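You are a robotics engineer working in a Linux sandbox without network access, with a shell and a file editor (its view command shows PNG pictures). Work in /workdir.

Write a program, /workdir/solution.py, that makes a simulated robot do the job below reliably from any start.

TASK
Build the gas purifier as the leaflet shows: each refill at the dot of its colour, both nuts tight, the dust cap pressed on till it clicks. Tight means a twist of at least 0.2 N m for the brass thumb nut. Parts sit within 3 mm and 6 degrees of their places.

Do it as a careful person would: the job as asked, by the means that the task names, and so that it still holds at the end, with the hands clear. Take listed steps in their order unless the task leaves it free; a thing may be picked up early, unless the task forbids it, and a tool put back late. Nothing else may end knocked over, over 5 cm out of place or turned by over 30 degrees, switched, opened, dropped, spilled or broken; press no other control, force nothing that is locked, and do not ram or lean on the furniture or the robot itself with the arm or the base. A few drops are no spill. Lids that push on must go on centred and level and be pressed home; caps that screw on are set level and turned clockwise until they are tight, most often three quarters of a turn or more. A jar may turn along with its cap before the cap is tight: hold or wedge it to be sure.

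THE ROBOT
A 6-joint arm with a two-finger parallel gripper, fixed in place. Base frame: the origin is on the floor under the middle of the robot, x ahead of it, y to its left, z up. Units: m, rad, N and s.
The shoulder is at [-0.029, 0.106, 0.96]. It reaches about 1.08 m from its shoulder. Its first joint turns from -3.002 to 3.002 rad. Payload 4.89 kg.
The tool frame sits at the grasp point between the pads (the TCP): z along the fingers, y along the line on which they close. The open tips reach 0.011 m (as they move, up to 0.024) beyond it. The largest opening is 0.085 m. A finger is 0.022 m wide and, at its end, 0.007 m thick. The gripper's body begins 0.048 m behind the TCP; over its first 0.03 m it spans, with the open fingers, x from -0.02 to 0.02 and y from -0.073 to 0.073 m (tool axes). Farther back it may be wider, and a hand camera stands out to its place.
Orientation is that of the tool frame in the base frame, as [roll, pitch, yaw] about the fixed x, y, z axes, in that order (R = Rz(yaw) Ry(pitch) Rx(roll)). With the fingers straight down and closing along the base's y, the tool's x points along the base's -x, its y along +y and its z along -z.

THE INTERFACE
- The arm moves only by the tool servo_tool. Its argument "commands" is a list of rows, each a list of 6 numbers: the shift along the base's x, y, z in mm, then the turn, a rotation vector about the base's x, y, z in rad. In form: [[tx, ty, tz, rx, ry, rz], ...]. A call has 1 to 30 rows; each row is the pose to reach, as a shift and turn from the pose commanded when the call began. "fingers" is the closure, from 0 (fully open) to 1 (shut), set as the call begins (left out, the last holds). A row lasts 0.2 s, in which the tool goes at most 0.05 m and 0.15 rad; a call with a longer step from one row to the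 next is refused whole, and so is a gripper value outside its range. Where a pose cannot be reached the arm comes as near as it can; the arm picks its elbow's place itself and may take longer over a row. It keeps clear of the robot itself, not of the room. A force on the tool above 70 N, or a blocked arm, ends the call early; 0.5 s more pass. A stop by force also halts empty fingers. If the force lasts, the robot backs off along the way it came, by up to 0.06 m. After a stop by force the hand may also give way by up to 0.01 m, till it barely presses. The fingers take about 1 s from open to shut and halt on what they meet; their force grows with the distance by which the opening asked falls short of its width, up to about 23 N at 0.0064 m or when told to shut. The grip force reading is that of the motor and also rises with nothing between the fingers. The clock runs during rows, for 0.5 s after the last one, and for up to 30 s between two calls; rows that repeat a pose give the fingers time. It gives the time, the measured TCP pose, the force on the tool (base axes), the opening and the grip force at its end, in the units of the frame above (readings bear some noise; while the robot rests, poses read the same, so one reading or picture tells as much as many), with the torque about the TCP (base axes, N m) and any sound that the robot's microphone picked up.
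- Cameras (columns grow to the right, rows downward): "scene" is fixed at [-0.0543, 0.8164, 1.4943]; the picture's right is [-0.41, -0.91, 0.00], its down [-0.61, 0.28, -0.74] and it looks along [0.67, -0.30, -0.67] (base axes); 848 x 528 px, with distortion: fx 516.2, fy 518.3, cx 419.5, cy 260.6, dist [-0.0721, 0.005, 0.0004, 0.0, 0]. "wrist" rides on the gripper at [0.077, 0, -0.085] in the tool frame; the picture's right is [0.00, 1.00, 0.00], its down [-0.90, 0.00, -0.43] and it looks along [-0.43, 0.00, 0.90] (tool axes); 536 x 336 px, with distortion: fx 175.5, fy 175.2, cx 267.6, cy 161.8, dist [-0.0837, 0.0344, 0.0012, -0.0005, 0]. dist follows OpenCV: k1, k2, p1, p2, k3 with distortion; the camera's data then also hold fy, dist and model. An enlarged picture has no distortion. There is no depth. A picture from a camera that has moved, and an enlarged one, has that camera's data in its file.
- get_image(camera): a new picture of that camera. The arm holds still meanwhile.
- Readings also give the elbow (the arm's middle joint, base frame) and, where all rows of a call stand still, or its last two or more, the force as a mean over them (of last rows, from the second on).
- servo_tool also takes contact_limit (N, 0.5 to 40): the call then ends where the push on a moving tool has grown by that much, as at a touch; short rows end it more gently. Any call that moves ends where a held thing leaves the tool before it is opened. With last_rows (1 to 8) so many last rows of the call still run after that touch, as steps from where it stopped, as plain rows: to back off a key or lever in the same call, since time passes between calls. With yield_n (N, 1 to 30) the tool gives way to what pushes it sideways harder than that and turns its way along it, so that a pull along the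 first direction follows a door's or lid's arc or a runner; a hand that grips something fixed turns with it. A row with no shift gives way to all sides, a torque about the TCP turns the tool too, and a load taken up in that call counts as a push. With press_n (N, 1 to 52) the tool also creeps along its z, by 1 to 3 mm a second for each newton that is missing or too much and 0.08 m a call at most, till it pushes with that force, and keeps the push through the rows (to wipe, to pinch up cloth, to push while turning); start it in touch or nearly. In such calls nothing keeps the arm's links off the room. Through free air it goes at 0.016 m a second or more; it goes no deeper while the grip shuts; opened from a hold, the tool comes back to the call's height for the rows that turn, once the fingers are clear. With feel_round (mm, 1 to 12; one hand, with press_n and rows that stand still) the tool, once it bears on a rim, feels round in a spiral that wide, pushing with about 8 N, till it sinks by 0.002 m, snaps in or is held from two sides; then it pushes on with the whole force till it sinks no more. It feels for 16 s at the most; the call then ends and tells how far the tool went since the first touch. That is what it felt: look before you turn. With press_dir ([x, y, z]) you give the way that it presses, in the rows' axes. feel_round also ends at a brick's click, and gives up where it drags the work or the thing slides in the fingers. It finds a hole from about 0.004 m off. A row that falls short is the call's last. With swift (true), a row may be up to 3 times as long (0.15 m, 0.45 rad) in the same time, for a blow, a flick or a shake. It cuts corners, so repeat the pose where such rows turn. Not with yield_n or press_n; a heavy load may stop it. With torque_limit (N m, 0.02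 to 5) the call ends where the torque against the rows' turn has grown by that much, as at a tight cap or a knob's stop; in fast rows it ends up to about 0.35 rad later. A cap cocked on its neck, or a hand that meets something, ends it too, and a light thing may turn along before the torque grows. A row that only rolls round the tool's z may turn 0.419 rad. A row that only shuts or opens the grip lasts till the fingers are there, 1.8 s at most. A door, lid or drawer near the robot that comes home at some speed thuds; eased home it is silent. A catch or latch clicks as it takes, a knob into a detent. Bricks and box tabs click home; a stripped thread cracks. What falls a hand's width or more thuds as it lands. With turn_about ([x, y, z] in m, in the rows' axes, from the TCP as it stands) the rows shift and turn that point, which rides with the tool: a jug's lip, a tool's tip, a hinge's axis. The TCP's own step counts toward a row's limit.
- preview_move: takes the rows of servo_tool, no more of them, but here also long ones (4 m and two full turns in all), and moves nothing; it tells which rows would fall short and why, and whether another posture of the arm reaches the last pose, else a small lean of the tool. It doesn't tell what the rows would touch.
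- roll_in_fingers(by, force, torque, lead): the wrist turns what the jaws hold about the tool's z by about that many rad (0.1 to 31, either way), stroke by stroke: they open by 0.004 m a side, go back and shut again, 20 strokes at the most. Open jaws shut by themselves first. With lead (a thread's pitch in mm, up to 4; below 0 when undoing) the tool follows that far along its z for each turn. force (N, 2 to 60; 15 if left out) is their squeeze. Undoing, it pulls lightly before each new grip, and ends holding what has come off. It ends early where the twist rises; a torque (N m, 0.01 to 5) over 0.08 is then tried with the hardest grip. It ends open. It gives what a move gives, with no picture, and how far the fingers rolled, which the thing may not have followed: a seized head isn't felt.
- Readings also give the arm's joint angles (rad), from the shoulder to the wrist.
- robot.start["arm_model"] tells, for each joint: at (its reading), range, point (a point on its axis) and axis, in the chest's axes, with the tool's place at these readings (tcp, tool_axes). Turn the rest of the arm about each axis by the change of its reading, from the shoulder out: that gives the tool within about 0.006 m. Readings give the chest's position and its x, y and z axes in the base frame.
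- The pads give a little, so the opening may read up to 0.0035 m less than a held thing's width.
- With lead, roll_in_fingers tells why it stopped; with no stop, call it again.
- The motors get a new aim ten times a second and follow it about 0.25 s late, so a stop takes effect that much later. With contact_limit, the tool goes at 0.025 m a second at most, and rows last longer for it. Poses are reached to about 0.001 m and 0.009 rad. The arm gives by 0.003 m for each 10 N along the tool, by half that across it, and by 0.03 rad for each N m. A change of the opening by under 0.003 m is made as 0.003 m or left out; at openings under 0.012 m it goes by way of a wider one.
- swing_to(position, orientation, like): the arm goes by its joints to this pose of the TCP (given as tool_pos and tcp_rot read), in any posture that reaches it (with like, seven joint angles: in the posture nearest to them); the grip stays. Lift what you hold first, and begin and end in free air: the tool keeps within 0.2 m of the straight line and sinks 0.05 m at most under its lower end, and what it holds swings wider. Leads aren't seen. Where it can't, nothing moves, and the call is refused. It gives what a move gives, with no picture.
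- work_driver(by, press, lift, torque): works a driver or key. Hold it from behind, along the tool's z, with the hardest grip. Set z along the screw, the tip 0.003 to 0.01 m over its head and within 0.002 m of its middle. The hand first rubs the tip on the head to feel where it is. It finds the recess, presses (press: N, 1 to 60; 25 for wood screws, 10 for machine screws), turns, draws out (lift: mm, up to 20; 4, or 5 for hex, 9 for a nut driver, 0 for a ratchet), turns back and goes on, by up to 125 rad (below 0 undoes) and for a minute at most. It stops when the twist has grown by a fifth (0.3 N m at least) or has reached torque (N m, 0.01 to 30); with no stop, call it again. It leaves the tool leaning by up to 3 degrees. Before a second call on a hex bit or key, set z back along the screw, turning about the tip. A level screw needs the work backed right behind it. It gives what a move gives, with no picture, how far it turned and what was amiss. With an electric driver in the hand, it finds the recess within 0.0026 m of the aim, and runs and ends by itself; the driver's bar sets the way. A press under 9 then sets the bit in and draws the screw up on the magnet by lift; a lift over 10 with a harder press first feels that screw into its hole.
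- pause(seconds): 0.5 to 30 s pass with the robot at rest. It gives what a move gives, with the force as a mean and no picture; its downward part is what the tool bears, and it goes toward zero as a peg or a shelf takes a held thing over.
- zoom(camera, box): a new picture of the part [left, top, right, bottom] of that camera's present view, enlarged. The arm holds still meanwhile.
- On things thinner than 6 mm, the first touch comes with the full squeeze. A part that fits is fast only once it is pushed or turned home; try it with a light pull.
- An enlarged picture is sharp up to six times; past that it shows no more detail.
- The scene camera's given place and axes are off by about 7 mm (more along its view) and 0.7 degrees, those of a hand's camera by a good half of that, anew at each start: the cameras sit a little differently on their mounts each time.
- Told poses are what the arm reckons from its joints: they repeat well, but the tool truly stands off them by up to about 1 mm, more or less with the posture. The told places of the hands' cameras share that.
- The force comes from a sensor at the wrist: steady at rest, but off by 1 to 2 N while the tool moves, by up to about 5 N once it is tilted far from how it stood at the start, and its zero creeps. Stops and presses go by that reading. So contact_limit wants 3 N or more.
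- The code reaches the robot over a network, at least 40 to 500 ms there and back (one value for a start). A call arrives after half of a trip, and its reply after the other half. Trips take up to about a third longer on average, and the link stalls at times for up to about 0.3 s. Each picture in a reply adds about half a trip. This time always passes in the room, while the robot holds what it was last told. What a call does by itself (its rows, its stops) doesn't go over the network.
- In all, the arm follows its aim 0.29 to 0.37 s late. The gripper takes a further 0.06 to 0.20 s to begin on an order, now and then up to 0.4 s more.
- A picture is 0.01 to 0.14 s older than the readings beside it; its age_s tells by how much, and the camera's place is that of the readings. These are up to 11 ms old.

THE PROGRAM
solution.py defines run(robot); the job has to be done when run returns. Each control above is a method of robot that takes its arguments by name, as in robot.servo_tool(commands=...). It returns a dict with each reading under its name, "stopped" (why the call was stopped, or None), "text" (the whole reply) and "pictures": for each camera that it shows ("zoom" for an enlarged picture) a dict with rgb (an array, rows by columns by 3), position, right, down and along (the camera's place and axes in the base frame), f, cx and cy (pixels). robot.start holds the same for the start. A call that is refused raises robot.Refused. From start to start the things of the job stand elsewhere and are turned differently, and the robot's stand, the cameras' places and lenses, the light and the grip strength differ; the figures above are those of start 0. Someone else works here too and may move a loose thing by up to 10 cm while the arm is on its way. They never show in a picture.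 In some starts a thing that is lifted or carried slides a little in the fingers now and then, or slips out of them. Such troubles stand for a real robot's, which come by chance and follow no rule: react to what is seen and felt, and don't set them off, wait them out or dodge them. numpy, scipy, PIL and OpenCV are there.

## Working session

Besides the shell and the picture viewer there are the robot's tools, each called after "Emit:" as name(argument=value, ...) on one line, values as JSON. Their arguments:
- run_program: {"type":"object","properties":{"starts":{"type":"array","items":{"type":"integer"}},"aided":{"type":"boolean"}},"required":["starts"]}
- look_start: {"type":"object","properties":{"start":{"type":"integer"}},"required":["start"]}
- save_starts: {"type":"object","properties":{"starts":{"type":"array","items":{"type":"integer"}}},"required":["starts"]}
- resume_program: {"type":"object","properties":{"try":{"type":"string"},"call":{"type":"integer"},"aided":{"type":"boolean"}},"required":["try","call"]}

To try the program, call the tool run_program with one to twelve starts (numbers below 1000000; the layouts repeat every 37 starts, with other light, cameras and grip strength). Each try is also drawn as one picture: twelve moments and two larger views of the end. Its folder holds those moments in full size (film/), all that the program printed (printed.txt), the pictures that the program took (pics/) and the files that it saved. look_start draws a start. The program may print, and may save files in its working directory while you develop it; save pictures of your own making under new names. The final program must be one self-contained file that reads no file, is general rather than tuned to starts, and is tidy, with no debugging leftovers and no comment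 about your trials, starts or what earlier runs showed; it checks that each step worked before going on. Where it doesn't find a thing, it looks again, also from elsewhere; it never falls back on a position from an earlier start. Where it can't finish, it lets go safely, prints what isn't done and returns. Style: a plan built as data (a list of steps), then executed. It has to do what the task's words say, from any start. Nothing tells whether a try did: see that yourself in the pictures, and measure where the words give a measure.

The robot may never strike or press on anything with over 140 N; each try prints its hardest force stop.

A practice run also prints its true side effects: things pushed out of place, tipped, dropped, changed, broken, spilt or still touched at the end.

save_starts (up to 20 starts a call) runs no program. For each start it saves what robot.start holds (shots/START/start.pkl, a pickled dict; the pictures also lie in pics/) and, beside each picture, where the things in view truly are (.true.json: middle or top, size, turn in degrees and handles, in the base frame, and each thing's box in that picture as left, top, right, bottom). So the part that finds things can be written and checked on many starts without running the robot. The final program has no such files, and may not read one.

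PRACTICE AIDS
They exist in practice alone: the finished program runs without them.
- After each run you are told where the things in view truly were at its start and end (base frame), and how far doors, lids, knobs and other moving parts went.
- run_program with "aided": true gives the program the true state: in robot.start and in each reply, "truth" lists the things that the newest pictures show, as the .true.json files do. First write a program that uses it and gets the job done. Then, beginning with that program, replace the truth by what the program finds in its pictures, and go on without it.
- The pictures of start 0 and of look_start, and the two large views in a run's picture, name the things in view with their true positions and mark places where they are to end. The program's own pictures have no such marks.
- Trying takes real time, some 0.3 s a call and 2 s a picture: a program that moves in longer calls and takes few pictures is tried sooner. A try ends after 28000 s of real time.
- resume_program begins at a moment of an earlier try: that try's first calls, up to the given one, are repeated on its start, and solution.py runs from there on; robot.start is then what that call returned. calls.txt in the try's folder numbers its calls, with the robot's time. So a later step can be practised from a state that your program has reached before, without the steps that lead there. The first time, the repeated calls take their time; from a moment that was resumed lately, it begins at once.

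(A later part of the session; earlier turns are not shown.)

```bash
cd /workdir; cat src/60_finding.py src/62_search.py src/65_scout.py
```

```text
# ---------------------------------------------------------------------------------------------
# Finding things in pictures
# ---------------------------------------------------------------------------------------------

def blobs(view, rule):
    """The middles of the patches of a tint."""
    _, _, sizes, middles = cv2.connectedComponentsWithStats((view.tint(rule) > 0.4).astype(np.uint8))
    return middles[1:][sizes[1:, cv2.CC_STAT_AREA] >= 10]


def dots_shown(view, pose):
    """How plainly the view shows each of the base's three dots, from 0 to 1."""
    rings = np.stack([circle(np.zeros(3), radius * MM, 12)[0] for radius in (3.5, 10.5)])
    pixels = view.project(apply(pose, DOTS[:, None, None] + rings))
    images = view.tint(BLUE), view.tint(GREEN), -view.colours[0] / 0.7
    steps = [np.subtract(*np.median(pick_pixels(image, dot), 1)) for image, dot in zip(images, pixels)]
    return np.clip(steps, 0, 1) * view.shows(pixels[:, 0]).all(1)


def sight_base(view):
    """The base's pose by its row of dots, whose spacing tells how far off they are; None if not in view."""
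    best, found = 0.4, None
    for blue in view.rays(blobs(view, BLUE)):
        for green in view.rays(blobs(view, GREEN)):
            if max(blue[2], green[2]) > -0.2:
                continue
            step = green / -green[2] - blue / -blue[2]
            drop = norm(DOTS[1] - DOTS[0]) / (norm(step) + 1e-9)
            pose = frame(view.eye + drop * green / -green[2] - DOTS[1], axes_from(step, Z))
            if 0.6 < pose[2, 3] < 0.9 and dots_shown(view, pose).min() > best:
                best, found = dots_shown(view, pose).min(), pose
    return found


def outline(kind, centres, axes, eye):
    """Points a little inside and a little outside the tinted body's outline, for many poses at once."""
    radius, half = kind.body[0] * MM, (kind.body[2] - kind.body[1]) / 2 * MM
    sight = unit(centres - eye)
    side = unit(cross(axes, sight) + 1e-6)
    along = cross(sight, side)
    angle = np.linspace(0, 2 * np.pi, 14, False) + np.pi / 14
    rungs = np.linspace(-0.8, 0.8, int(half / (9 * MM)))
    cos = np.r_[np.cos(angle), 0 * rungs, 0 * rungs][:, None]
    sin = np.r_[np.sin(angle), np.ones_like(rungs), -np.ones_like(rungs)][:, None]
    ends = np.r_[np.sign(np.cos(angle)), rungs, rungs][:, None]
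    squash = np.abs((axes * sight).sum(1))[:, None, None] * kind.round
    spine = centres[:, None] + half * ends * axes[:, None]
    border = spine + radius * (squash * cos * along[:, None] + sin * side[:, None])
    outward = unit(cos * along[:, None] + squash * sin * side[:, None] + (cos == 0) * sin * side[:, None])
    inside = [border - 2.5 * MM * outward]
    if kind is not RING:
        inside.append(0.5 * inside[0] + 0.5 * (0.3 * centres[:, None] + 0.7 * spine))
    return np.concatenate(inside, 1), border + 3 * MM * outward - kind.skirt * MM * (ends == -1) * axes[:, None]


def contrast(kind, views, centres, axes):
    """By how much the tint inside the outline exceeds that around it, as a mean over the views."""
    total, count = np.zeros(len(centres)), np.zeros(len(centres))
    for view in views:
        means, weight = [], 1
        for points in outline(kind, centres, axes, view.eye):
            pixels = view.project(points)
            shown = view.shows(pixels)
            means.append((pick_pixels(view.tint(kind.tint), pixels) * shown).sum(1) / (shown.sum(1) + 1e-6))
            weight = weight * ramp(shown.mean(1), 0.3, 0.9)
        total, count = total + weight * (means[0] - means[1]), count + weight
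    return total / np.maximum(count, min(len(views), 2) * 0.6)


def resting_poses(kind, values, top):
    """Centres and axes for rows of (x, y, height of the lowest point, heading, tilt)."""
    axes = Rotation.from_euler("yz", values[:, [4, 3]]).as_matrix()
    sunk = (axes[:, 2] @ (kind.corners - kind.centre).T).min(1)
    return np.c_[values[:, :2], top + values[:, 2] - sunk], axes


def climb(kind, views, start, spread, top, highest):
    """Hill climbing on the contrast, by random tries that gather where the best ones lay."""
    chance, mean, shape = np.random.default_rng(0), np.array(start, float), np.diag(spread)
    for _ in range(3 * np.count_nonzero(spread) - 3):
        tries = mean + chance.normal(size=(70, len(shape))) @ shape
        tries[:, 2] = np.clip(tries[:, 2], 0, highest)
        centres, axes = resting_poses(kind, tries, top)
        scores = contrast(kind, views, centres, axes @ kind.axis)
        best = np.argsort(-scores)[:10]
        shape = np.r_[0.55 * shape, 0.27 * (tries[best] - mean)]
        mean = tries[best].mean(0)
    centres, axes = resting_poses(kind, mean[None], top)
    return scores[best].mean(), frame(centres[0] - axes[0] @ kind.centre, axes[0])


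def guesses(kind, views, seed, top, highest, standing):
    """Poses near the seed that explain the tint: (contrast, pose, whether it rests flat)."""
    reach = 0.2 * min(kind.extent, 60 * MM) + 2 * MM

    def search(tilt, leeway, ceiling, headings):
        starts = np.array([(*seed[:2], ceiling / 2, yaw * DEG, tilt * DEG) for yaw in headings])
        centres, axes = resting_poses(kind, starts, top)
        start = starts[np.argmax(contrast(kind, views, centres, axes @ kind.axis))]
        swivel = 0 if len(headings) == 1 else 0.2 if kind.round else 0.06
        spread = (reach, reach, ceiling / 3, swivel, leeway)
        return *climb(kind, views, start, spread, top, ceiling), not leeway

    around, low = range(0, 360, 15), highest - 6 * MM
    if not kind.round:
        return [search(0, 0.02, highest, around)] * standing
    if standing:
        return [search(0, 0, highest, [0])]
    found = [search(90, 0, low, around), search(60 if kind.height > 0.05 else 25, 0.3, low, around)]
    for score, pose, flat in found[:]:
        over = turned(pose, turn(np.pi * pose[:3, 1]), apply(pose, kind.centre))
        if not kind.either_end and apply(over, kind.corners)[:, 2].min() > top - 4 * MM:
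            found.append((score, over, flat))
    return found


def seeds(kind, views, chart, highest):
    """Points where the views agree on a patch of the kind's tint, the plainest first."""
    radius = kind.body[0] * MM
    heights = np.arange(min(radius, kind.centre[2]), kind.centre[2] + highest, 12 * MM)
    maps = []
    for height in heights:
        agreed = chart.agreed(views, lambda view: view.tint(kind.tint), height)
        width = (radius if kind.round else 3 * radius) / chart.cell
        maps.append(cv2.GaussianBlur(agreed, (0, 0), 0.7 * width) - cv2.GaussianBlur(agreed, (0, 0), 1.6 * width))
    best, level = np.max(maps, 0), np.argmax(maps, 0)
    rows, columns = np.nonzero((best == ndimage.maximum_filter(best, int(2 * width) + 1)) & (best > 0.03))
    order = np.argsort(-best[rows, columns])
    return chart.point(rows, columns, heights[level[rows, columns]])[order]


def sharpen(thing, views, others, flat, shift=3 * MM, lift=3 * MM, tilt=0.08):
    """Fits a thing's edges; returns the share of them that is borne out. Flat things keep their tilt."""
    if not thing.kind.round:
        turns, axes = (tilt / 4, tilt / 4, 0.04), thing.pose[:3, :3]
    elif flat:
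        turns, axes = (0, 0, tilt * (abs(thing.pose[2, 2]) < 0.5)), np.eye(3)
    else:
        turns, axes = (tilt, tilt, 0), thing.pose[:3, :3]
    freedom = Freedom(thing, (shift, shift, lift, *turns), thing.middle, turn_axes=axes)
    return fit(views, [thing], [freedom], 2.5 * MM, others)


def overlap(a, b):
    return a.kind.distance(apply(inverse(a.pose) @ b.pose, 0.7 * b.kind.skin + 0.3 * b.kind.middle)).min() < 0


def rate(thing, views):
    kind = thing.kind
    return contrast(kind, views, apply(thing.pose, kind.centre)[None], (thing.pose[:3, :3] @ kind.axis)[None])[0]


def identify(kind, views, seed, known, top, highest):
    """The likeliest thing of the kind near the seed, and how sure it is: contrast and edges, up to 1 each."""
    best, least = (0.0, None), 0.25
    for standing in True, False:
        options = guesses(kind, views, seed, top, highest, standing) if best[0] < 1.6 else []
        least = max([least, *(option[0] - 0.2 for option in options)])
        for score, pose, flat in options:
            if score >= least:
                thing = Thing(kind, pose)
                share = [sharpen(thing, views, known, flat) for _ in range(1 if flat else 3)][-1]
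                sunk = max(top - thing.corners[:, 2].min() - 2 * MM, 0)
                sureness = rate(thing, views) + share - 0.15 * (kind.round and not flat) - 30 * sunk
                thing.note = (round(score, 2), round(share, 2), flat)
                best = max(best, (sureness, thing), key=lambda pair: pair[0])
    return best


def find_parts(kind, count, views, chart, known, highest=18 * MM):
    """Things of the kind that are none of the known ones, the surest first, with how sure they are."""
    found = []
    fresh = [seed for seed in seeds(kind, views, chart, highest)
             if all(thing.kind.distance(apply(inverse(thing.pose), seed)) > 4 * MM for thing in known)]
    for seed in fresh[:count + 4]:
        near = [view for view in views if view.shows(view.project(seed))]
        sureness, thing = identify(kind, near, seed, known, chart.pose[2, 3], highest)
        if sureness > 0.7 and not any(overlap(other, thing) for other in known):
            rivals = [pair for pair in found if overlap(pair[1], thing)]
            if all(sureness > pair[0] for pair in rivals):
                found = [pair for pair in found if pair not in rivals] + [(sureness, thing)]
        if sum(pair[0] > 1.3 for pair in found) >= count:
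            break
    return sorted(found, key=lambda pair: -pair[0])


# ---------------------------------------------------------------------------------------------
# Looking over the bench
# ---------------------------------------------------------------------------------------------

STOCK = ((BAR, 1), (RING, 3), (CAP, 1), (NUT, 2), (FRIT, 3), *((kind, 1) for kind in REFILLS), (HEAD, 3), (SLEEVE, 3))
SWEEP_HEIGHT, LOOK_HEIGHT = 0.42, 0.30
NEAR, FAR = 25 * MM, 130 * MM       # how far around its last place a thing is sought


def padded(points, by):
    return np.concatenate([points + by * step for step in (X, -X, Y, -Y)])


class Scout:
    """Finds the base and the parts, and takes the arm about among them."""

    def __init__(self, robot):
        self.robot, self.arm = robot, Arm(robot)
        self.wrist, self.scene = Camera(self.arm, "wrist"), Camera(self.arm, "scene")
        self.bench = self.base = None
        self.load = self.grip = None        # the part in the fingers, and the tool's pose in its frame

    def go(self, *way, **options):
        stopped = self.arm.move(*way, **options)
        if stopped:
            raise Trouble(stopped)

    def travel(self, tool, opening=None):
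        self.go(*self.bench.route(self.arm.tool, tool, max(self.arm.opening, opening or 0), self.load, self.grip),
                opening=opening)

    def zone(self, point):
        """A frame at the point whose y leads away from the robot."""
        return frame(point, axes_from(cross(point - self.arm.linkage.root, Z), Z))

    def station(self, zone, eye, tilt):
        """The tool's pose with its camera at a place in the zone, on the robot's side."""
        return self.wrist.tool_for(apply(zone, eye), bearing(-zone[:3, 1]), tilt)

    def rise_to(self, tool):
        """Goes to a pose high over the bench, and never lower on the way than it is."""
        self.go(shifted(self.arm.tool, max(tool[2, 3] - self.arm.tool[2, 3], 0) * Z), tool, rest=2)

    def sightings(self):
        """Pictures in which to seek the base: the scene camera's, then the hand's from along the bench."""
        tiles = [np.array([x, y]) for y in (0.5, 0.75, 0.25) for x in (0.5, 0.25, 0.75)]
        yield self.scene.crop(tiles[0], 1)
        for tile in tiles:
            yield self.scene.crop(tile, 0.5)
        root = self.arm.linkage.root
        ahead = bearing(apply(self.scene.mount, Z) - root)
        for aside in (0, 25, -25, 50, -50):
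            zone = self.zone(root + 0.7 * heading(ahead + aside * DEG))
            self.rise_to(self.station(zone, (0, -0.08, 0.22), 0))
            for tile in tiles[0], tiles[6]:
                view = self.wrist.crop(tile, 0.5)
                self.wrist.balance(view.rgb)
                yield view

    def calibrate(self, base):
        """Finds how the hand's camera sits and just where the base stands; tells whether five views agree on it."""
        self.base, self.wrist.pose, dot = base, np.eye(4), apply(base.pose, DOTS[1])
        home = bearing(self.arm.linkage.root - dot)
        tools = [frame(dot + 0.24 * Z, axes_from(heading(home + side * DEG), -Z)) for side in (110, 0, -110)]
        for side, lean in (home - 60 * DEG, 40 * DEG), (home + 40 * DEG, -2 * DEG):
            eye = dot + 0.36 * (np.sin(lean) * heading(side) + np.cos(lean) * Z)
            tools.append(self.wrist.tool_for(eye, side, lean - 25 * DEG))
        self.rise_to(tools[0])
        view = self.wrist.shoot(padded(apply(base.pose, DOTS), 0.09))
        self.wrist.balance(view.rgb)
        pose = sight_base(view)
        log("first", pose is not None, view=view)
        base.pose = base.pose if pose is None else pose
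        views = []
        for tool in tools:
            self.go(tool, rest=2)
            views.append(self.wrist.shoot(padded(apply(base.pose, DOTS), 25 * MM)))
            log("calview", view=views[-1])
        seen = [(view, view.project(apply(pose, DOTS[:2])))
                for view, pose in zip(views, map(sight_base, views)) if pose is not None]
        if len(seen) < 2:
            return False

        def freedoms():
            return [Freedom(self.wrist, (0.005,) * 3 + (0.01,) * 3, np.zeros(3)),
                    Freedom(base, (0.02, 0.02, 0.02, 0, 0, 0.1), base.middle)]

        solve(lambda: np.concatenate([(view.project(apply(base.pose, DOTS[:2])) - at).ravel() for view, at in seen]),
              freedoms(), np.zeros(10), lambda miss: 1 / (1 + (miss / 5) ** 2), 6)
        share = fit(views, [base], freedoms(), 1.5 * MM)
        log("cal", share, base.pose[2, 3] / MM, self.wrist.pose[:3, 3] / MM, turn_vector(self.wrist.pose[:3, :3]) / MM, view=views[0], things=[base])
        return share > 0.7

    def sweep(self, highest=18 * MM):
        """Looks along the bench in two rows, and maps what stands on it and all the loose parts."""
        bench, near, far = self.bench, [], []
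        zone = self.zone(np.r_[self.base.middle[:2], bench.top])
        self.rise_to(self.station(zone, (-0.4, -0.16, SWEEP_HEIGHT), 0))
        for along in np.linspace(-0.4, 0.4, 5):
            self.go(self.station(zone, (along, -0.16, SWEEP_HEIGHT), 0))
            near.append(self.wrist.crop(np.array([0.5, 0.31]), 0.6))
            log("near", view=near[-1])
        for along in np.linspace(0.44, -0.44, 9):
            self.go(self.station(zone, (along, -0.06, SWEEP_HEIGHT), 18 * DEG))
            far.append(self.wrist.crop(np.array([0.5, 0.38]), 0.55))
            log("far", view=far[-1])
        views, chart = near + far, Chart(zone, (0.62, 0.33))
        self.wrist.balance(*(view.rgb for view in views))
        bench.clutter, bench.boards, bench.bare = find_clutter(far, zone), find_boards(views, chart), find_bare(views, chart)
        fixed, bench.things = [thing for thing in bench.things if thing.built_in], []
        for thing in fixed:
            bench.add(thing)
        for kind, count in STOCK:
            count -= sum(thing.kind is kind for thing in fixed)
            for sureness, thing in find_parts(kind, count, views, chart, bench.things, highest)[:count]:
                log("found", kind.name, sureness, thing.middle / MM, np.arccos(thing.pose[2, 2]) / DEG)
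                bench.add(thing)
        bench.things.sort(key=lambda thing: (not thing.upright, norm(thing.middle - bench.linkage.root)))

    def survey(self):
        for view in self.sightings():
            pose = sight_base(view)
            log("sight", pose is not None, view=view)
            if pose is not None and self.calibrate(Thing(BASE, pose, built_in=True)):
                self.bench = Bench(self.arm.linkage, self.base.pose[2, 3] - 1 * MM)
                self.bench.add(self.base)
                return self.sweep()
        raise Trouble("the base is nowhere to be seen")

    def see_base(self, margin=15 * MM):
        """Takes up where the base stands now, with all that is built on it; tells whether its dots were seen."""
        before = self.base.pose
        view = self.wrist.shoot(padded(apply(before, DOTS), margin))
        if self.load:
            self.load.pose = self.arm.tool @ inverse(self.grip)
        for pose in before, sight_base(view):
            if pose is None:
                continue
            ray = view.eye - apply(pose, DOTS[1])
            base = Thing(BASE, shifted(pose, ray * (before[2, 3] - pose[2, 3]) / ray[2]))
            freedom = Freedom(base, (3 * MM, 3 * MM, 0.5 * MM, 0, 0, 0.03), base.middle)
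            share = fit([view], [base], [freedom], 2.5 * MM, [t for t in self.bench.things if t is not self.base])
            log("base", share, dots_shown(view, base.pose), (inverse(before) @ base.pose)[:3, 3] / MM, bearing((inverse(before) @ base.pose)[:3, 0]) / MM, view=view, things=[base])
            if share > 0.6 and np.median(dots_shown(view, base.pose)) > 0.4:
                for thing in self.bench.things:
                    if thing.built_in:
                        thing.pose = base.pose @ inverse(before) @ thing.pose
                return True
        return False

    def follow_base(self):
        """Makes sure of the base; where it is not seen from here, looks from higher up and from other sides."""
        if self.see_base():
            return
        dot = apply(self.base.pose, DOTS[1])
        for aside in (0, 50, -50, 110, -110):
            side = bearing(-self.base.pose[:3, 1]) + aside * DEG
            tool = self.wrist.tool_for(dot + 0.44 * Z + 0.1 * heading(side), side, 0)
            if self.bench.room(tool, self.arm.opening, self.bench.obstacles(self.load), AMPLE) >= AMPLE:
                self.travel(tool)
                if self.see_base(FAR) and self.see_base():
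                    return
        raise Trouble("the base is not to be seen")

    def look_round(self, points):
        """Three pictures of the points, from well apart."""
        middle, views, obstacles = points.mean(0), [], self.bench.obstacles()
        zone = self.zone(np.r_[middle[:2], self.bench.top])
        first = np.sign(apply(inverse(zone), self.arm.tool[:3, 3])[0]) or 1
        for aside, back in (0.11 * first, 0.02), (0, 0.17), (-0.11 * first, 0.02):
            height = max(LOOK_HEIGHT, middle[2] - self.bench.top + 0.2)
            tools = (self.station(zone, (aside, -back - more, height + up),
                                  max(np.arctan((back + more) / (height + up)) - 12 * DEG, 0))
                     for up in (0, 0.08) for more in (0, 0.05, -0.05, 0.1, -0.1, 0.15, 0.2))
            tool = next((t for t in tools if self.bench.room(t, FULL_OPENING, obstacles, AMPLE) >= AMPLE), None)
            if tool is not None:
                self.travel(tool, FULL_OPENING)
                views.append(self.wrist.shoot(points))
                log("round", view=views[-1])
        return views

    def seek(self, part, margin):
        """The part as it is now seen within the margin of its place on the map, which it replaces; or None."""
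        kind, bench, radius = part.kind, self.bench, part.kind.extent + margin
        views = self.look_round(padded(part.corners, margin))
        bench.forget(part)
        low = part.corners[:, 2].min()
        floor = low - 9 * MM if margin == NEAR and low > bench.top + 20 * MM else bench.top
        chart = Chart(frame(np.r_[part.middle[:2], floor]), (radius, radius))
        for sureness, thing in (find_parts(kind, 1, views, chart, bench.things) if len(views) > 1 else []):
            log("seek", kind.name, sureness, thing.note, (thing.middle - part.middle) / MM, (thing.corners[:, 2].min() - bench.top) / MM, np.arccos(thing.pose[2, 2]) / DEG, view=views[1], things=[thing])
            bench.add(thing)
            bench.put_first(thing)
            return thing
        log("seek", kind.name, "not found")
        return None

    def locate(self, kind, doubts):
        """A loose part of the kind, freshly seen from close by. The more doubts, the wider the first look."""
        for highest in (18 * MM, 36 * MM, None):
            for known in self.bench.loose(kind) if doubts < 2 else []:
                part = None if doubts else self.seek(known, NEAR)
                if not part and (part := self.seek(known, FAR)):
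                    part = self.seek(part, NEAR)
                if part:
                    return part
            if highest:
                self.sweep(36 * MM if doubts > 2 else highest)
                doubts = 0
        raise Trouble(f"no loose {kind.name} is to be seen")
```

```bash
cd /workdir; cat src/55_depth.py src/dev_log.py src/dev_ckpt.py src/dev_run.py dev.sh build.sh lg.sh seq.py show.py off.py
```

```text
# ---------------------------------------------------------------------------------------------
# The lie of the bench: what stands about, and where it is bare
# ---------------------------------------------------------------------------------------------

STEREO_RANGE = 176          # pixels
BOARD = 8 * MM              # the thickness of the dark boards


class Chart:
    """A level grid of cells, about the origin of a frame on the bench top."""

    def __init__(self, pose, half, cell=2.5 * MM):
        self.size = (2 * np.array(half) / cell).astype(int)
        self.cell, self.pose = cell, pose @ frame([-half[0], -half[1], 0])

    def point(self, row, column, height=0.0):
        return apply(self.pose, np.stack([column * self.cell, row * self.cell, height + 0 * row], -1))

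    def layers(self, views, image_of, height):
        """Each view's image as it falls on the grid at that height, and where it does."""
        found = []
        for view in views:
            origin, across, down = apply(inverse(view.pose), self.point(*np.array([(0, 0, 1), (0, 1, 0)]), height))
            lens = np.array([[view.f, 0, view.centre[0]], [0, view.f, view.centre[1]], [0, 0, 1]])
            warp = lens @ np.stack([across - origin, down - origin, origin], 1)
            found.append([cv2.warpPerspective(image, warp, tuple(self.size), flags=cv2.WARP_INVERSE_MAP | 1)
                          for image in (image_of(view), view.clear.astype(np.float32))])
        return np.array(found).swapaxes(0, 1)

    def agreed(self, views, image_of, height):
        """What the views agree on at that height: their mean, less half their scatter."""
        values, shown = self.layers(views, image_of, height)
        count = shown.sum(0)
        mean = (values * shown).sum(0) / np.maximum(count, 1)
        scatter = np.sqrt(((values - mean) ** 2 * shown).sum(0) / np.maximum(count, 1))
        return (mean - 0.5 * scatter) * (count > min(len(views), 2) - 0.1)


def fine_detail(view):
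    bright = np.exp(view.colours[0])
    return bright - cv2.GaussianBlur(bright, (0, 0), 4)


def stereo(left, right):
    """Points on the patterned surfaces that two views from side by side agree on."""
    baseline = right.eye - left.eye
    axes = axes_from(baseline, unit(cross(baseline, left.pose[:3, 1])))
    column, row = np.meshgrid(np.arange(left.size[0] + STEREO_RANGE), np.arange(left.size[1]))
    flat = (np.stack([column - STEREO_RANGE, row], -1) - left.centre) / left.f
    rays = np.concatenate([flat, np.ones_like(flat[..., :1])], -1) @ axes.T
    details, shown = [], []
    for view in left, right:
        pixels = view.project(view.eye + rays)
        shown.append(view.shows(pixels))
        details.append(pick_pixels(fine_detail(view), pixels) * shown[-1])
    matcher = cv2.StereoSGBM_create(16, STEREO_RANGE - 16, 7, 400, 3200, 1, 63, 15, 60, 1)
    shift = matcher.compute(*(np.clip(128 + 500 * detail, 0, 255).astype(np.uint8) for detail in details)) / 16
    patterned = cv2.blur(np.abs(cv2.Sobel(details[0], -1, 1, 0)), (7, 7)) > 0.05
    good = (shift > 16) & patterned & shown[0] & shown[1][row, np.maximum(column - shift, 0).astype(int)]
    return left.eye + rays[good] * (left.f * norm(baseline) / shift[good])[:, None]


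def find_clutter(views, zone):
    """Points on all that stands up from the bench, where two pairs in a row of views agree."""
    cell, corner, shape = 6 * MM, np.array([-0.72, -0.3, 16 * MM]), (240, 130, 46)
    filled, backed = np.zeros(shape, bool), np.zeros(shape, np.uint8)
    for left, right in zip(views, views[1:]):
        cells = np.floor((apply(inverse(zone), stereo(left, right)) - corner) / cell).astype(int)
        counts = np.zeros(shape, np.uint16)
        np.add.at(counts, tuple(cells[((cells >= 0) & (cells < shape)).all(1)].T), 1)
        filled |= counts > 2
        backed += ndimage.binary_dilation(counts > 2)
    labels = ndimage.label(filled & (backed > 1), np.ones((3, 3, 3)))[0]
    solid = (labels > 0) & (np.bincount(labels.ravel())[labels] >= 8)
    return apply(zone, corner + (np.argwhere(solid) + 0.5) * cell)


def find_boards(views, chart):
    """Points on the tops of the dark boards."""
    dark = chart.agreed(views, lambda view: ramp(view.colours[0], -0.45, -0.6), BOARD) > 0.6
    rows, columns = np.nonzero(ndimage.binary_opening(dark, iterations=3)[::2, ::2])
    return chart.point(2 * rows, 2 * columns, BOARD - 1 * MM)


def find_bare(views, chart):
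    """Points on the bench top around which the views show nothing but its speckle."""
    details, shown = chart.layers(views, fine_detail, 0)
    lights = chart.layers(views, lambda view: view.colours[0], 0)[0]
    bare = np.zeros(details.shape[1:], bool)
    for k in range(len(views) - 1):
        a, b = details[k:k + 2]
        ab, aa, bb = (cv2.GaussianBlur(product, (0, 0), 3) for product in (a * b, a * a, b * b))
        bare |= ((ab > 0.25 * (aa + bb)) & (aa < 0.05 ** 2) & (shown[k:k + 2].min(0) > 0.9)
                 & (lights[k:k + 2].min(0) > -0.45))
    width = ndimage.distance_transform_edt(np.pad(ndimage.binary_closing(bare, iterations=3), 1))[1:-1, 1:-1]
    rows, columns = np.nonzero(width[::4, ::4] * chart.cell > 35 * MM)
    return chart.point(4 * rows, 4 * columns)


import pickle, time
LOG=[]; TRUTH={}; SHOW=True; ROBOT=[None]; VIEWS=[]
_shoot=Camera.crop
def _logged(self,*a):
    v=_shoot(self,*a); v.index=len(VIEWS)
    VIEWS.append(dict(name=self.name,tool=v.tool,opening=self.arm.opening,position=v.told[:3,3],right=v.told[:3,0],down=v.told[:3,1],along=v.told[:3,2],f=v.f,cx=v.centre[0],cy=v.centre[1]))
    return v
Camera.crop=_logged
LOGF=[None]
def log(tag,*a,view=None,things=(),only=True):
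    if not only: return
    def f(x):
        if isinstance(x,np.ndarray): return '['+' '.join('%.2f'%y for y in x.ravel())+']'
        return '%.2f'%x if isinstance(x,(float,np.floating)) else str(x).replace('\n',' | ')
    if LOGF[0] is None: LOGF[0]=open('log.txt','w')
    t=ROBOT[0].arm.reply['t'] if ROBOT[0] else 0
    LOGF[0].write('%6.1f %s%s %s\n'%(t,tag,'' if view is None else '#%d'%view.index,' '.join(map(f,a)))); LOGF[0].flush()
    if view is not None: LOG.append(dict(tag=tag,view=view.index,cam=view.camera.pose,things=[(t.kind.name,t.pose) for t in things],all=[(t.kind.name,t.pose) for t in ROBOT[0].bench.things] if ROBOT[0] and ROBOT[0].bench else []))
def dump(robot):
    pickle.dump(dict(log=LOG,views=VIEWS,truth=TRUTH,start=robot.start,white=ROBOT[0].wrist.white),open('log.pkl','wb'))


import base64, zlib, copy, io
CALLS=[0]
class Counted:
    def __init__(s,robot,start): s._r=robot; s.start=start; s.Refused=robot.Refused
    def __getattr__(s,n):
        f=getattr(s._r,n)
        def g(**k):
            r=f(**k); CALLS[0]+=1; return r
        return g
KINDS={k.name:k for k in [*[v for v in list(globals().values()) if isinstance(v,Kind)],*REFILLS,RING]}
class P(pickle.Pickler):
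    def persistent_id(s,o): return ('kind',o.name) if isinstance(o,Kind) else None
class U(pickle.Unpickler):
    def persistent_load(s,p): return KINDS[p[1]]
def pack(B,extra):
    st=dict(B.robot.start); st['pictures']={k:dict(v,rgb=v['rgb'].shape) for k,v in st['pictures'].items()}; st.pop('truth',None)
    b=B.bench; ids={id(t):i for i,t in enumerate(b.things)}
    D=dict(start=st,cam=B.wrist.pose,white=B.wrist.white,top=b.top,things=[(t.kind,dict((k,v) for k,v in t.__dict__.items() if k!='kind')) for t in b.things],base=ids[id(B.base)],
           maps=[m.astype(np.float32) for m in (b.clutter,b.boards,b.bare)],reply={k:v for k,v in B.arm.reply.items() if k not in('pictures','truth')},calls=CALLS[0],extra=extra)
    f=io.BytesIO(); P(f).dump(D); return zlib.compress(f.getvalue())
def checkpoint(B,k):
    open('ck%02d_call%d.bin'%(k,CALLS[0]),'wb').write(pack(B,k))
def restore(robot,blob):
    D=U(io.BytesIO(zlib.decompress(base64.b64decode(blob)))).load(); st=D['start']
    for v in st['pictures'].values(): v['rgb']=np.full(v['rgb'],128,np.uint8)
    B=Builder(Counted(robot,st)); B.wrist.pose,B.wrist.white=D['cam'],D['white']; B.arm.read(D['reply']); CALLS[0]=D['calls']
    b=B.bench=Bench(B.arm.linkage,D['top']); b.clutter,b.boards,b.bare=[m.astype(float) for m in D['maps']]
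    for kind,d in D['things']:
        t=Thing(kind,d['pose']); t.__dict__.update(d); b.things.append(t)
    B.base=b.things[D['base']]
    return B,D['extra']
STATE=None; ONLY=None

def run(robot):
    import traceback
    first=0
    if STATE: B,first=restore(robot,STATE)
    else: B=Builder(Counted(robot,robot.start))
    ROBOT[0]=B
    try:
        if not STATE: B.survey()
        for k,step in enumerate(PLAN):
            if k<first or (ONLY and k not in ONLY): continue
            log('STEP',k,step.title,'call',CALLS[0]); checkpoint(B,k)
            B.carry_out(step)
        checkpoint(B,k+1); log('DONE'); print('all done')
    except Exception as e:
        traceback.print_exc(); log('ERROR',repr(e))
    try: B.withdraw()
    except Exception as e: log('ERROR',repr(e))
    dump(B.robot)
#!/bin/bash
# dev.sh [RUNDIR STEP|-] [ONLY python expr] [runfile]
cd /workdir; : > /tmp/dev_state.py
if [ -n "$1" ] && [ "$1" != "-" ]; then f=$(ls runs/$1/ck$(printf %02d $2)_*); echo "STATE='$(base64 -w0 $f)'" >> /tmp/dev_state.py; echo $f; fi
[ -n "$3" ] && echo "ONLY=$3" >> /tmp/dev_state.py
./build.sh src/dev_log.py src/dev_ckpt.py /tmp/dev_state.py ${4:-src/dev_run.py}
#!/bin/bash
cd /workdir; cat src/[1-8]*.py "$@" > solution.py; python3 -c "import ast;ast.parse(open('solution.py').read())"
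#!/bin/bash
# lg.sh RUNPATTERN [egrep pattern]
for d in /workdir/runs/$1; do echo "== $(basename $d)"; grep -v -E " (near|far|round|calview)#" $d/log.txt | grep -E "${2:-.}" | sed 's/np.float64//g' | cut -c1-${3:-230}; done
# seq.py RUN lo hi [cols] : all logged views in order, with overlays
exec(open('/workdir/off.py').read())
ims=[]; a=sys.argv[1:]; cols=4
while a:
    R=Run(a[0]); lo,hi=int(a[1]),int(a[2]); a=a[3:]; last={}
    for e in R.log:
        if lo<=e['view']<=hi and (e['things'] or e['view'] not in last): last[e['view']]=e
    for k,e in sorted(last.items()):
        v=R.view(k); im=cv2.resize(draw(v,[Thing(kind_of(n),p) for n,p in e['things']]),(480,300),interpolation=cv2.INTER_AREA); cv2.putText(im,'%d %s#%d'%(R.n,e['tag'],k),(3,18),0,.6,(0,0,255),2); ims.append(im)
mont(ims,cols,'v/a.png')
# show.py RUNPATTERN tag[,tag] [from] [to] [cols] : overlays of logged fits
exec(open('/workdir/off.py').read())
ims=[]; tags=sys.argv[2].split(','); lo=int(sys.argv[3]) if len(sys.argv)>3 else 0; hi=int(sys.argv[4]) if len(sys.argv)>4 else 9999; cols=int(sys.argv[5]) if len(sys.argv)>5 else 4
for d in sorted(glob.glob('/workdir/runs/'+sys.argv[1])):
    R=Run(d)
    for e in R.log:
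        if e['tag'] in tags and lo<=e['view']<=hi:
            v=R.view(e['view']); T=[Thing(kind_of(n),p) for n,p in e['things']]
            im=draw(v,T,1); im=cv2.resize(im,(1920//cols,1200//cols),interpolation=cv2.INTER_AREA) if im.shape[1]!=1920//cols else im
            cv2.putText(im,'%d %s#%d'%(R.n,e['tag'],e['view']),(3,18),0,.6,(0,0,255),2); ims.append(im)
mont(ims,cols,'/workdir/v/a.png'); print(len(ims))
import glob,pickle,sys,time,json
for f in sorted(glob.glob('/workdir/src/[1-8]*.py')): exec(compile(open(f).read(),f,'exec'))
from mont import mont
log=lambda *a,**k:None
class FakeRobot:
    def __init__(s,start): s.start=start
class Run:
    def __init__(s,d):
        d=glob.glob(f'/workdir/runs/{d}')[0] if not d.startswith('/') else d
        s.d=d; s.n=int(d.split('start')[1]); s.D=D=pickle.load(open(d+'/log.pkl','rb')); s.arm=Arm(FakeRobot(D['start']))
        s.C={k:Camera(s.arm,k) for k in ('wrist','scene')}; s.W=s.C['wrist']; s.files=sorted(glob.glob(d+'/pics/*_zoom.png'),key=lambda f:int(f.split('/')[-1].split('_')[0])); s.log=D['log']; s.cache={}; s.files=s.files[len(s.files)-len(D['views']):]
        for e in s.log:
            if e['tag']=='cal': s.W.pose=e['cam']; s.base=Thing(BASE,e['things'][0][1])
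        first=[e for e in s.log if e['tag']=='first']
        if first: s.W.balance(s.view(first[0]['view']).rgb)
        if 'white' in D: s.W.white=D['white']
    def view(s,k):
        if k not in s.cache:
            e=s.D['views'][k]; s.cache[k]=View(s.C[e['name']],dict(e,rgb=cv2.imread(s.files[k])[...,::-1].copy()),e['tool'],e['opening'])
        return s.cache[k]
    def views(s,*tags): return [s.view(e['view']) for e in s.log if e['tag'] in tags]
    @property
    def truth(s):
        J=json.load(open(glob.glob(f'/workdir/shots/{s.n%37}/**/*scene.true.json',recursive=True)[0])); return J if isinstance(J,list) else J['things']
    @property
    def zone(s):
        c=s.base.middle; c[2]=s.base.pose[2,3]; out=unit((c-s.arm.linkage.root)*[1,1,0]); return frame(c,axes_from(np.cross(out,Z),Z))
def kind_of(name): return next(k for k in globals().values() if isinstance(k,Kind) and k.name==name) if 'refill' not in name else next(k for k in REFILLS if k.name==name)
def draw(view,things,k=1,others=()):
    im=cv2.resize(view.rgb[...,::-1],None,fx=k,fy=k,interpolation=cv2.INTER_CUBIC).copy()
    for t in things:
        p,_=open_edges(view,t,others)
        for u in view.project(apply(t.pose,p)): cv2.circle(im,tuple(np.rint((u+.5)*k-.5).astype(int).tolist()),0 if k<2 else 1,(255,0,255),-1)
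    return im
class Old(Run):
    def __init__(s,d):
        s.d=d; s.n=int(d.split('start')[1]); D=pickle.load(open(d+'/log.pkl','rb')); s.arm=Arm(FakeRobot(pickle.load(open(f'shots/{s.n}/start.pkl','rb'))))
        s.C={k:Camera(s.arm,k) for k in ('wrist','scene')}; s.W=s.C['wrist']; s.files=sorted(glob.glob(d+'/pics/*_zoom.png')); s.cache={}
        s.D=dict(views=D['log']); s.log=[dict(tag={'survey':'near'}.get(e['tag'],e['tag']),view=k) for k,e in enumerate(D['log'])]
        s.W.pose,_,bp=pickle.load(open('v/cal.pkl','rb'))[d.replace('/workdir/','')]; s.base=Thing(BASE,shifted(bp,-.001*Z)); s.W.balance(*[v.rgb for v in s.views('near')])
OLD=sorted(glob.glob('runs/00[78]_*'),key=lambda d:int(d.split('start')[1]))
def runs(*pats):
    for p in pats:
        for d in (OLD if p=='old' else sorted(glob.glob('/workdir/runs/'+p))):
            R=Old(d) if '/007_' in d or '/008_' in d else Run(d)
            R.W.balance(*[v.rgb for v in R.views('near','far')]); yield R
def patch(view,things,size=.12,px=240,others=()):
    c=view.project(things[0].middle); k=px/(size*view.scale(things[0].middle)); A=np.array([[k,0,px/2-k*c[0]],[0,k,px/2-k*c[1]]])
    im=cv2.warpAffine(view.rgb[...,::-1],A,(px,px),flags=cv2.INTER_CUBIC)
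    for t in things:
        p,_=open_edges(view,t,others)
        for u in view.project(apply(t.pose,p)): cv2.circle(im,tuple(np.rint((u-c)*k+px/2).astype(int).tolist()),0,(255,0,255),-1)
    return im
def load_ck(run,k):
    import base64
    g=globals(); 
    if 'restore' not in g:
        g.setdefault('log',lambda *a,**k:None); exec(open('/workdir/src/dev_ckpt.py').read(),g)
    f=glob.glob(f'/workdir/runs/{run}/ck{k:02d}_*')[0]
    class R0: Refused=Exception
    return restore(R0(),base64.b64encode(open(f,'rb').read()))[0]
```

```bash
cd /workdir; for s in 1 2; do echo == $s; grep -n -E "STEP" runs/032_start$s/log.txt | tail -5; awk '/STEP 7/{f=1} f' runs/032_start$s/log.txt | grep -v -E " (near|far|round)#" | sed 's/np.float64//g' | cut -c1-200 | head -60; done; ls runs/032_start1 runs/032_start1/film
```

```text
== 1
365: 828.5 STEP 5 frit at the green dot call 518
381: 864.6 STEP 6 frit at the black dot call 544
397: 902.6 STEP 7 blue refill at its dot call 570
413: 940.1 STEP 8 green refill at its dot call 596
432: 983.5 STEP 9 black refill at its dot call 624
 902.6 STEP 7 blue refill at its dot call 570
 911.5 seek#177 blue refill 1.56 ((0.98), 0.63, True) [-0.59 -0.87 -1.22] 6.95 0.00
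 911.5 carry ((0.8838564302255579), 0, -150)
 914.1 hover#179 0.80 0.83 [-0.53 -0.11 0.30]
 917.9 down 0.00
 919.3 grip 23.90 21.30 [0.70 0.00 1.40]
 923.9 base#180 1.00 [1.00 1.00 1.00] [-1.63 0.74 -0.52] 1.52
 923.9 load#181 0.82 [0.82 0.80 0.63 0.40 0.33 0.49] [0.73 -0.19 0.50] [-0.02 -0.41 0.00] 23.60
 928.0 load#182 0.85 [0.85 0.82 0.57 0.43 0.43 0.63] [0.75 -0.22 0.52] [0.06 -0.42 0.00] 23.60
 928.0 base#183 1.00 [1.00 1.00 1.00] [-0.82 -0.48 0.37] -0.27
 930.0 lined [-0.36 0.29 14.65]
 932.4 lower [-0.28 0.23 -1.05] [0.30 -0.10 1.80] [0.01 0.02 0.02]
 938.9 top -1.38 [0.40 0.40 1.30]
 940.1 STEP 8 green refill at its dot call 596
 946.3 seek#185 green refill 1.53 ((0.99), 0.58, True) [-0.58 -1.48 2.11] 7.77 0.00
 946.3 carry ((1.9120719998325164), -5, -100)
 950.5 hover#187 0.73 0.85 [-0.73 0.67 -0.37]
 954.5 down 0.00
 955.9 grip 23.90 22.00 [0.00 0.40 1.30]
 963.2 base#188 1.00 [1.00 1.00 1.00] [0.85 0.64 0.16] -0.37
 963.2 load#189 0.84 [0.84 0.80 0.35 0.39 0.52 0.54] [0.66 -0.16 0.48] [-0.08 -0.73 0.01] 23.90
 967.4 load#190 0.89 [0.89 0.82 0.43 0.41 0.44 0.58] [0.75 -0.13 0.55] [-0.09 -0.53 0.01] 23.90
 967.4 base#191 0.53 [1.00 1.00 1.00] [-0.35 -0.92 -0.49] 0.43
 967.4 base#191 1.00 [1.00 1.00 1.00] [-0.24 -0.85 -0.86] 0.73
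 969.6 lined [-0.04 0.10 14.21]
 971.3 lower [-0.16 1.30 9.11] [0.00 1.10 1.20] [-0.05 0.16 0.04]
 974.4 feel 0]] | stopped in row 8: it sank and bears again, or is held from two sides; the commanded pose is now the measured one
 975.6 lower [-0.52 1.33 -0.29] [0.60 0.50 2.00] [-0.03 0.03 0.02]
 982.4 top -1.22 [0.30 -0.10 1.80]
 983.5 STEP 9 black refill at its dot call 624
 990.8 seek#193 black refill 1.08 ((0.63), 0.54, True) [-1.54 -1.10 2.39] 7.48 0.00
 990.8 carry ((1.0653408134740336), 0, -150)
 994.1 hover#195 0.78 0.43 [-0.06 -0.37 -0.26]
 997.9 down 0.00
 999.3 grip 23.60 21.30 [0.10 0.40 1.10]
1005.2 base#196 0.42 [1.00 1.00 1.00] [0.32 0.95 0.21] 0.92
1005.2 base#196 1.00 [1.00 1.00 1.00] [0.34 1.02 -0.08] 0.17
1005.2 load#197 0.88 [0.88 0.84 0.65 0.36 0.50 0.50] [0.34 -0.08 0.53] [-0.29 -0.35 -0.00] 23.60
1009.7 load#198 0.84 [0.84 0.81 0.35 0.38 0.52 0.56] [0.36 -0.17 0.51] [-0.18 -0.35 -0.00] 23.60
1009.7 base#199 0.24 [1.00 1.00 1.00] [-0.67 -0.27 0.23] -4.26
1009.7 base#199 1.00 [1.00 1.00 1.00] [-0.95 -0.39 -0.13] -0.61
1012.0 lined [0.19 -0.21 14.53]
1014.4 lower [0.43 -0.28 -0.47] [0.30 0.30 1.60] [0.02 -0.01 0.02]
1021.3 top -6.49 [0.50 0.00 1.30]
1022.5 TROUBLE the top of the black refill is -6 mm off
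1031.4 seek#201 black refill 0.74 ((0.6), 0.3, False) [147.92 -172.54 -44.35] 12.47 123.83
1039.5 seek black refill not found
1072.0 found clamp bar 1.46 [738.51 187.94 773.70] 0.58
1072.0 found thumb nut 1.62 [831.47 174.02 762.81] 0.00
1072.0 found thumb nut 1.40 [753.03 397.75 761.25] 90.00
1072.0 found sleeve head 1.57 [823.87 272.41 771.52] 0.00
1072.0 found sleeve head 1.57 [770.76 325.37 772.21] 0.00
1072.0 found sleeve head 1.55 [876.87 219.30 771.96] 0.00
1072.0 found sleeve 0.95 [962.68 374.18 804.33] 0.00
1072.0 found sleeve 0.93 [782.20 566.15 800.78] 0.00
1072.0 found sleeve 0.84 [918.65 301.83 802.92] 0.00
1127.0 found clamp bar 1.41 [737.66 185.67 781.93] 5.55
1127.0 found thumb nut 1.62 [831.51 174.05 762.67] 0.00
1127.0 found thumb nut 1.40 [753.13 397.77 761.55] 90.00
1127.0 found sleeve head 1.54 [823.94 272.42 771.38] 0.00
== 2
193: 487.3 STEP 5 frit at the green dot call 340
209: 522.4 STEP 6 frit at the black dot call 366
225: 560.4 STEP 7 blue refill at its dot call 392
243: 614.4 STEP 8 green refill at its dot call 420
262: 656.3 STEP 9 black refill at its dot call 448
 560.4 STEP 7 blue refill at its dot call 392
 566.6 seek#98 blue refill 1.61 ((0.98), 0.64, True) [-0.12 1.10 -0.88] 7.06 0.00
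 566.6 carry ((0.8292740817947383), 0, -30)
 569.3 hover#100 0.76 0.89 [0.23 0.29 -0.20]
 572.9 down 0.00
 574.5 grip 24.00 40.40 [1.20 -0.60 1.10]
 578.9 base#101 1.00 [1.00 1.00 1.00] [1.13 -0.04 0.27] 0.33
 578.9 load#102 0.85 [0.85 0.65 0.32 0.34 0.49 0.42] [-0.40 0.25 0.23] [0.42 0.29 -0.00] 24.00
 582.9 load#103 0.88 [0.88 0.65 0.36 0.40 0.53 0.49] [-0.41 0.25 0.22] [0.43 0.33 -0.00] 24.00
 582.9 base#104 1.00 [1.00 1.00 1.00] [-0.54 0.23 0.22] -0.41
 585.1 lined [0.96 0.38 14.54]
 586.9 lower [-0.55 0.41 7.64] [1.20 1.10 0.20] [0.19 0.31 -0.01]
 605.0 feel 2, -0.0001, 1.0]]
 606.5 lower [-0.25 0.16 -1.46] [1.20 0.60 1.90] [0.06 0.15 -0.01]
 613.3 top -1.55 [1.80 -0.70 1.50]
 614.4 STEP 8 green refill at its dot call 420
 621.1 seek#106 green refill 1.57 ((0.99), 0.62, True) [-0.27 0.63 0.80] 7.30 0.00
 621.1 carry ((1.6345267458630865), -15, -90)
 625.1 hover#108 0.67 0.91 [-0.26 -0.26 0.06]
 628.9 down 0.00
 630.2 grip 24.00 40.90 [0.70 -0.10 2.20]
 635.2 base#109 1.00 [1.00 1.00 1.00] [0.68 -0.51 0.49] 0.52
 635.2 load#110 0.73 [0.73 0.37 0.35 0.26 0.44 0.43] [-0.78 -0.14 0.32] [0.15 -0.24 -0.04] 24.00
 639.0 load#111 0.78 [0.78 0.39 0.38 0.40 0.47 0.45] [-0.85 0.16 0.48] [0.32 -0.21 -0.08] 23.50
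 639.0 base#112 0.49 [1.00 1.00 1.00] [-0.42 0.71 -0.56] -1.04
 639.0 base#112 1.00 [1.00 1.00 1.00] [-0.40 0.77 -0.71] -0.59
 641.5 lined [-0.86 -0.38 14.46]
 643.1 lower [-0.74 0.54 10.57] [4.20 0.40 3.80] [-0.03 0.12 0.00]
 647.1 feel 0]] | stopped in row 8: it sank and bears again, or is held from two sides; the commanded pose is now the measured one
 648.4 lower [-0.01 2.18 -0.24] [1.20 -0.40 3.00] [0.02 0.14 0.01]
 655.1 top -3.22 [0.90 -0.90 5.80]
 656.3 STEP 9 black refill at its dot call 448
 662.1 seek#114 black refill 1.15 ((0.76), 0.43, True) [-0.70 1.19 -0.32] 5.13 0.00
 662.1 carry ((10.143832927563032), -15, -150)
 667.1 hover#116 0.72 0.45 [1.88 0.61 0.46]
 670.9 down 0.00
 672.5 grip 23.50 40.80 [2.10 -0.60 2.80]
 677.4 base#117 0.41 [1.00 1.00 1.00] [0.48 -0.86 -0.00] -2.60
 677.4 base#117 1.00 [1.00 1.00 1.00] [0.46 -0.85 -0.04] -0.47
 677.4 load#118 0.76 [0.76 0.44 0.28 0.30 0.40 0.31] [-0.25 0.36 -0.30] [0.21 0.44 -0.06] 23.50
 681.9 load#119 0.84 [0.84 0.52 0.39 0.38 0.51 0.44] [-0.17 0.24 -0.43] [0.37 0.46 -0.10] 23.50
 681.9 base#120 0.22 [1.00 1.00 1.00] [0.38 0.11 -0.01] -2.29
 681.9 base#120 1.00 [1.00 1.00 1.00] [0.35 0.56 0.24] 0.90
 684.3 lined [-2.61 -1.77 15.00]
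 686.7 lower [-2.47 -1.28 -0.80] [2.10 -0.80 2.40] [0.16 0.27 -0.03]
 689.5 heard heard: thud, thud
 693.5 top -6.20 [2.40 -0.40 1.80]
 694.7 TROUBLE the top of the black refill is -6 mm off
 704.6 seek black refill not found
 737.1 found clamp bar 1.39 [751.57 205.66 783.57] 3.58
 737.1 found thumb nut 1.72 [856.40 236.49 765.01] 0.00
 737.1 found thumb nut 1.70 [759.54 314.08 765.29] 0.00
 737.1 found sleeve head 1.62 [800.95 397.11 772.33] 0.00
 737.1 found sleeve head 1.60 [858.10 307.48 772.77] 0.00
 737.1 found sleeve head 1.58 [911.11 254.60 772.80] 0.00
 737.1 found sleeve 1.14 [805.11 540.88 801.33] 0.00
 737.1 found sleeve 0.97 [977.54 431.72 803.64] 0.00
 737.1 found sleeve 0.93 [935.17 320.50 809.47] 0.00
 783.0 found clamp bar 1.48 [752.87 204.86 776.12] 0.38
 783.0 found thumb nut 1.73 [759.32 313.85 764.60] 0.00
runs/032_start1:
calls.txt
ck00_call42.bin
ck01_call66.bin
ck02_call345.bin
ck03_call391.bin
ck04_call448.bin
ck05_call518.bin
ck06_call544.bin
ck07_call570.bin
ck08_call596.bin
ck09_call624.bin
film
film.png
log.pkl
log.txt
pics
printed.txt
solution.py

runs/032_start1/film:
00_0s.png
01_36s.png
02_123s.png
03_175s.png
04_268s.png
05_393s.png
06_605s.png
07_838s.png
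08_1036s.png
09_1221s.png
10_1522s.png
11_1717s.png
```

```bash
cd /workdir; sed -n 640,656p runs/032_start1/calls.txt | cut -c1-260; echo; sed -n 462,478p runs/032_start2/calls.txt | cut -c1-260; cat runs/032_start1/printed.txt | tail -20 | cut -c1-300
```

```text
640 1007.8 s servo_tool
641 1009.7 s servo_tool
642 1009.8 s zoom
643 1010.2 s zoom
644 1012.0 s servo_tool
645 1014.4 s servo_tool
646 1015.7 s servo_tool
647 1017.3 s servo_tool
648 1018.9 s servo_tool
649 1021.3 s servo_tool
650 1022.5 s servo_tool
651 1023.8 s servo_tool
652 1025.3 s servo_tool
653 1027.5 s servo_tool
654 1027.6 s zoom
655 1029.5 s servo_tool
656 1029.6 s zoom

462 677.5 s zoom
463 677.9 s zoom
464 679.9 s servo_tool
465 681.9 s servo_tool
466 682.0 s zoom
467 682.5 s zoom
468 684.3 s servo_tool
469 686.7 s servo_tool
470 687.9 s servo_tool
471 689.5 s servo_tool
472 691.1 s servo_tool
473 693.5 s servo_tool
474 694.7 s servo_tool
475 695.8 s servo_tool
476 697.4 s servo_tool
477 700.6 s servo_tool
478 700.7 s zoom
seal ring at the blue dot: the seal ring has slipped out
seal ring at the blue dot: the seal ring has slipped out
seal ring at the blue dot: the seal ring does not come up
frit at the blue dot: stopped in row 10: the held thing left the tool; the commanded pose is now the measured one
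black refill at its dot: the top of the black refill is -6 mm off
black refill at its dot: no loose black refill is to be seen
black refill at its dot: no loose black refill is to be seen
black refill at its dot: no loose black refill is to be seen
black refill at its dot: no loose black refill is to be seen
black refill at its dot: no loose black refill is to be seen
black refill at its dot: no loose black refill is to be seen
Traceback (most recent call last):
  File "solution.py", line 1934, in run
    B.carry_out(step)
    ~~~~~~~~~~~^^^^^^
  File "solution.py", line 1686, in carry_out
    raise Trouble(f"{ATTEMPTS} attempts have failed")
<run_path>.Trouble: 7 attempts have failed
```

```bash
cd /workdir; python3 seq.py 032_start1 197 203 032_start2 118 123; python3 -c "
import json,glob
J=json.load(open(glob.glob('/workdir/shots/1/**/*scene.true.json',recursive=True)[0]))
J=J if isinstance(J,list) else J['things']
for t in J:
    if 'refill' in t['name']: print(t)
"
```

```text
{'name': 'blue moisture refill', 'centre': [0.527, 0.649, 0.794], 'size': [0.024, 0.024, 0.072], 'yaw': 17.0, 'tilt': 0, 'foot_top_z': [0.758, 0.83], 'box': [376, 286, 392, 322]}
{'name': 'green oxygen refill', 'centre': [0.463, 0.77, 0.794], 'size': [0.024, 0.024, 0.072], 'yaw': 170.0, 'tilt': 0, 'foot_top_z': [0.758, 0.83], 'box': [315, 340, 336, 376]}
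{'name': 'black hydrocarbon refill', 'centre': [0.48, 0.711, 0.794], 'size': [0.024, 0.024, 0.072], 'yaw': -70.0, 'tilt': 0, 'foot_top_z': [0.758, 0.83], 'box': [348, 319, 367, 356]}
```

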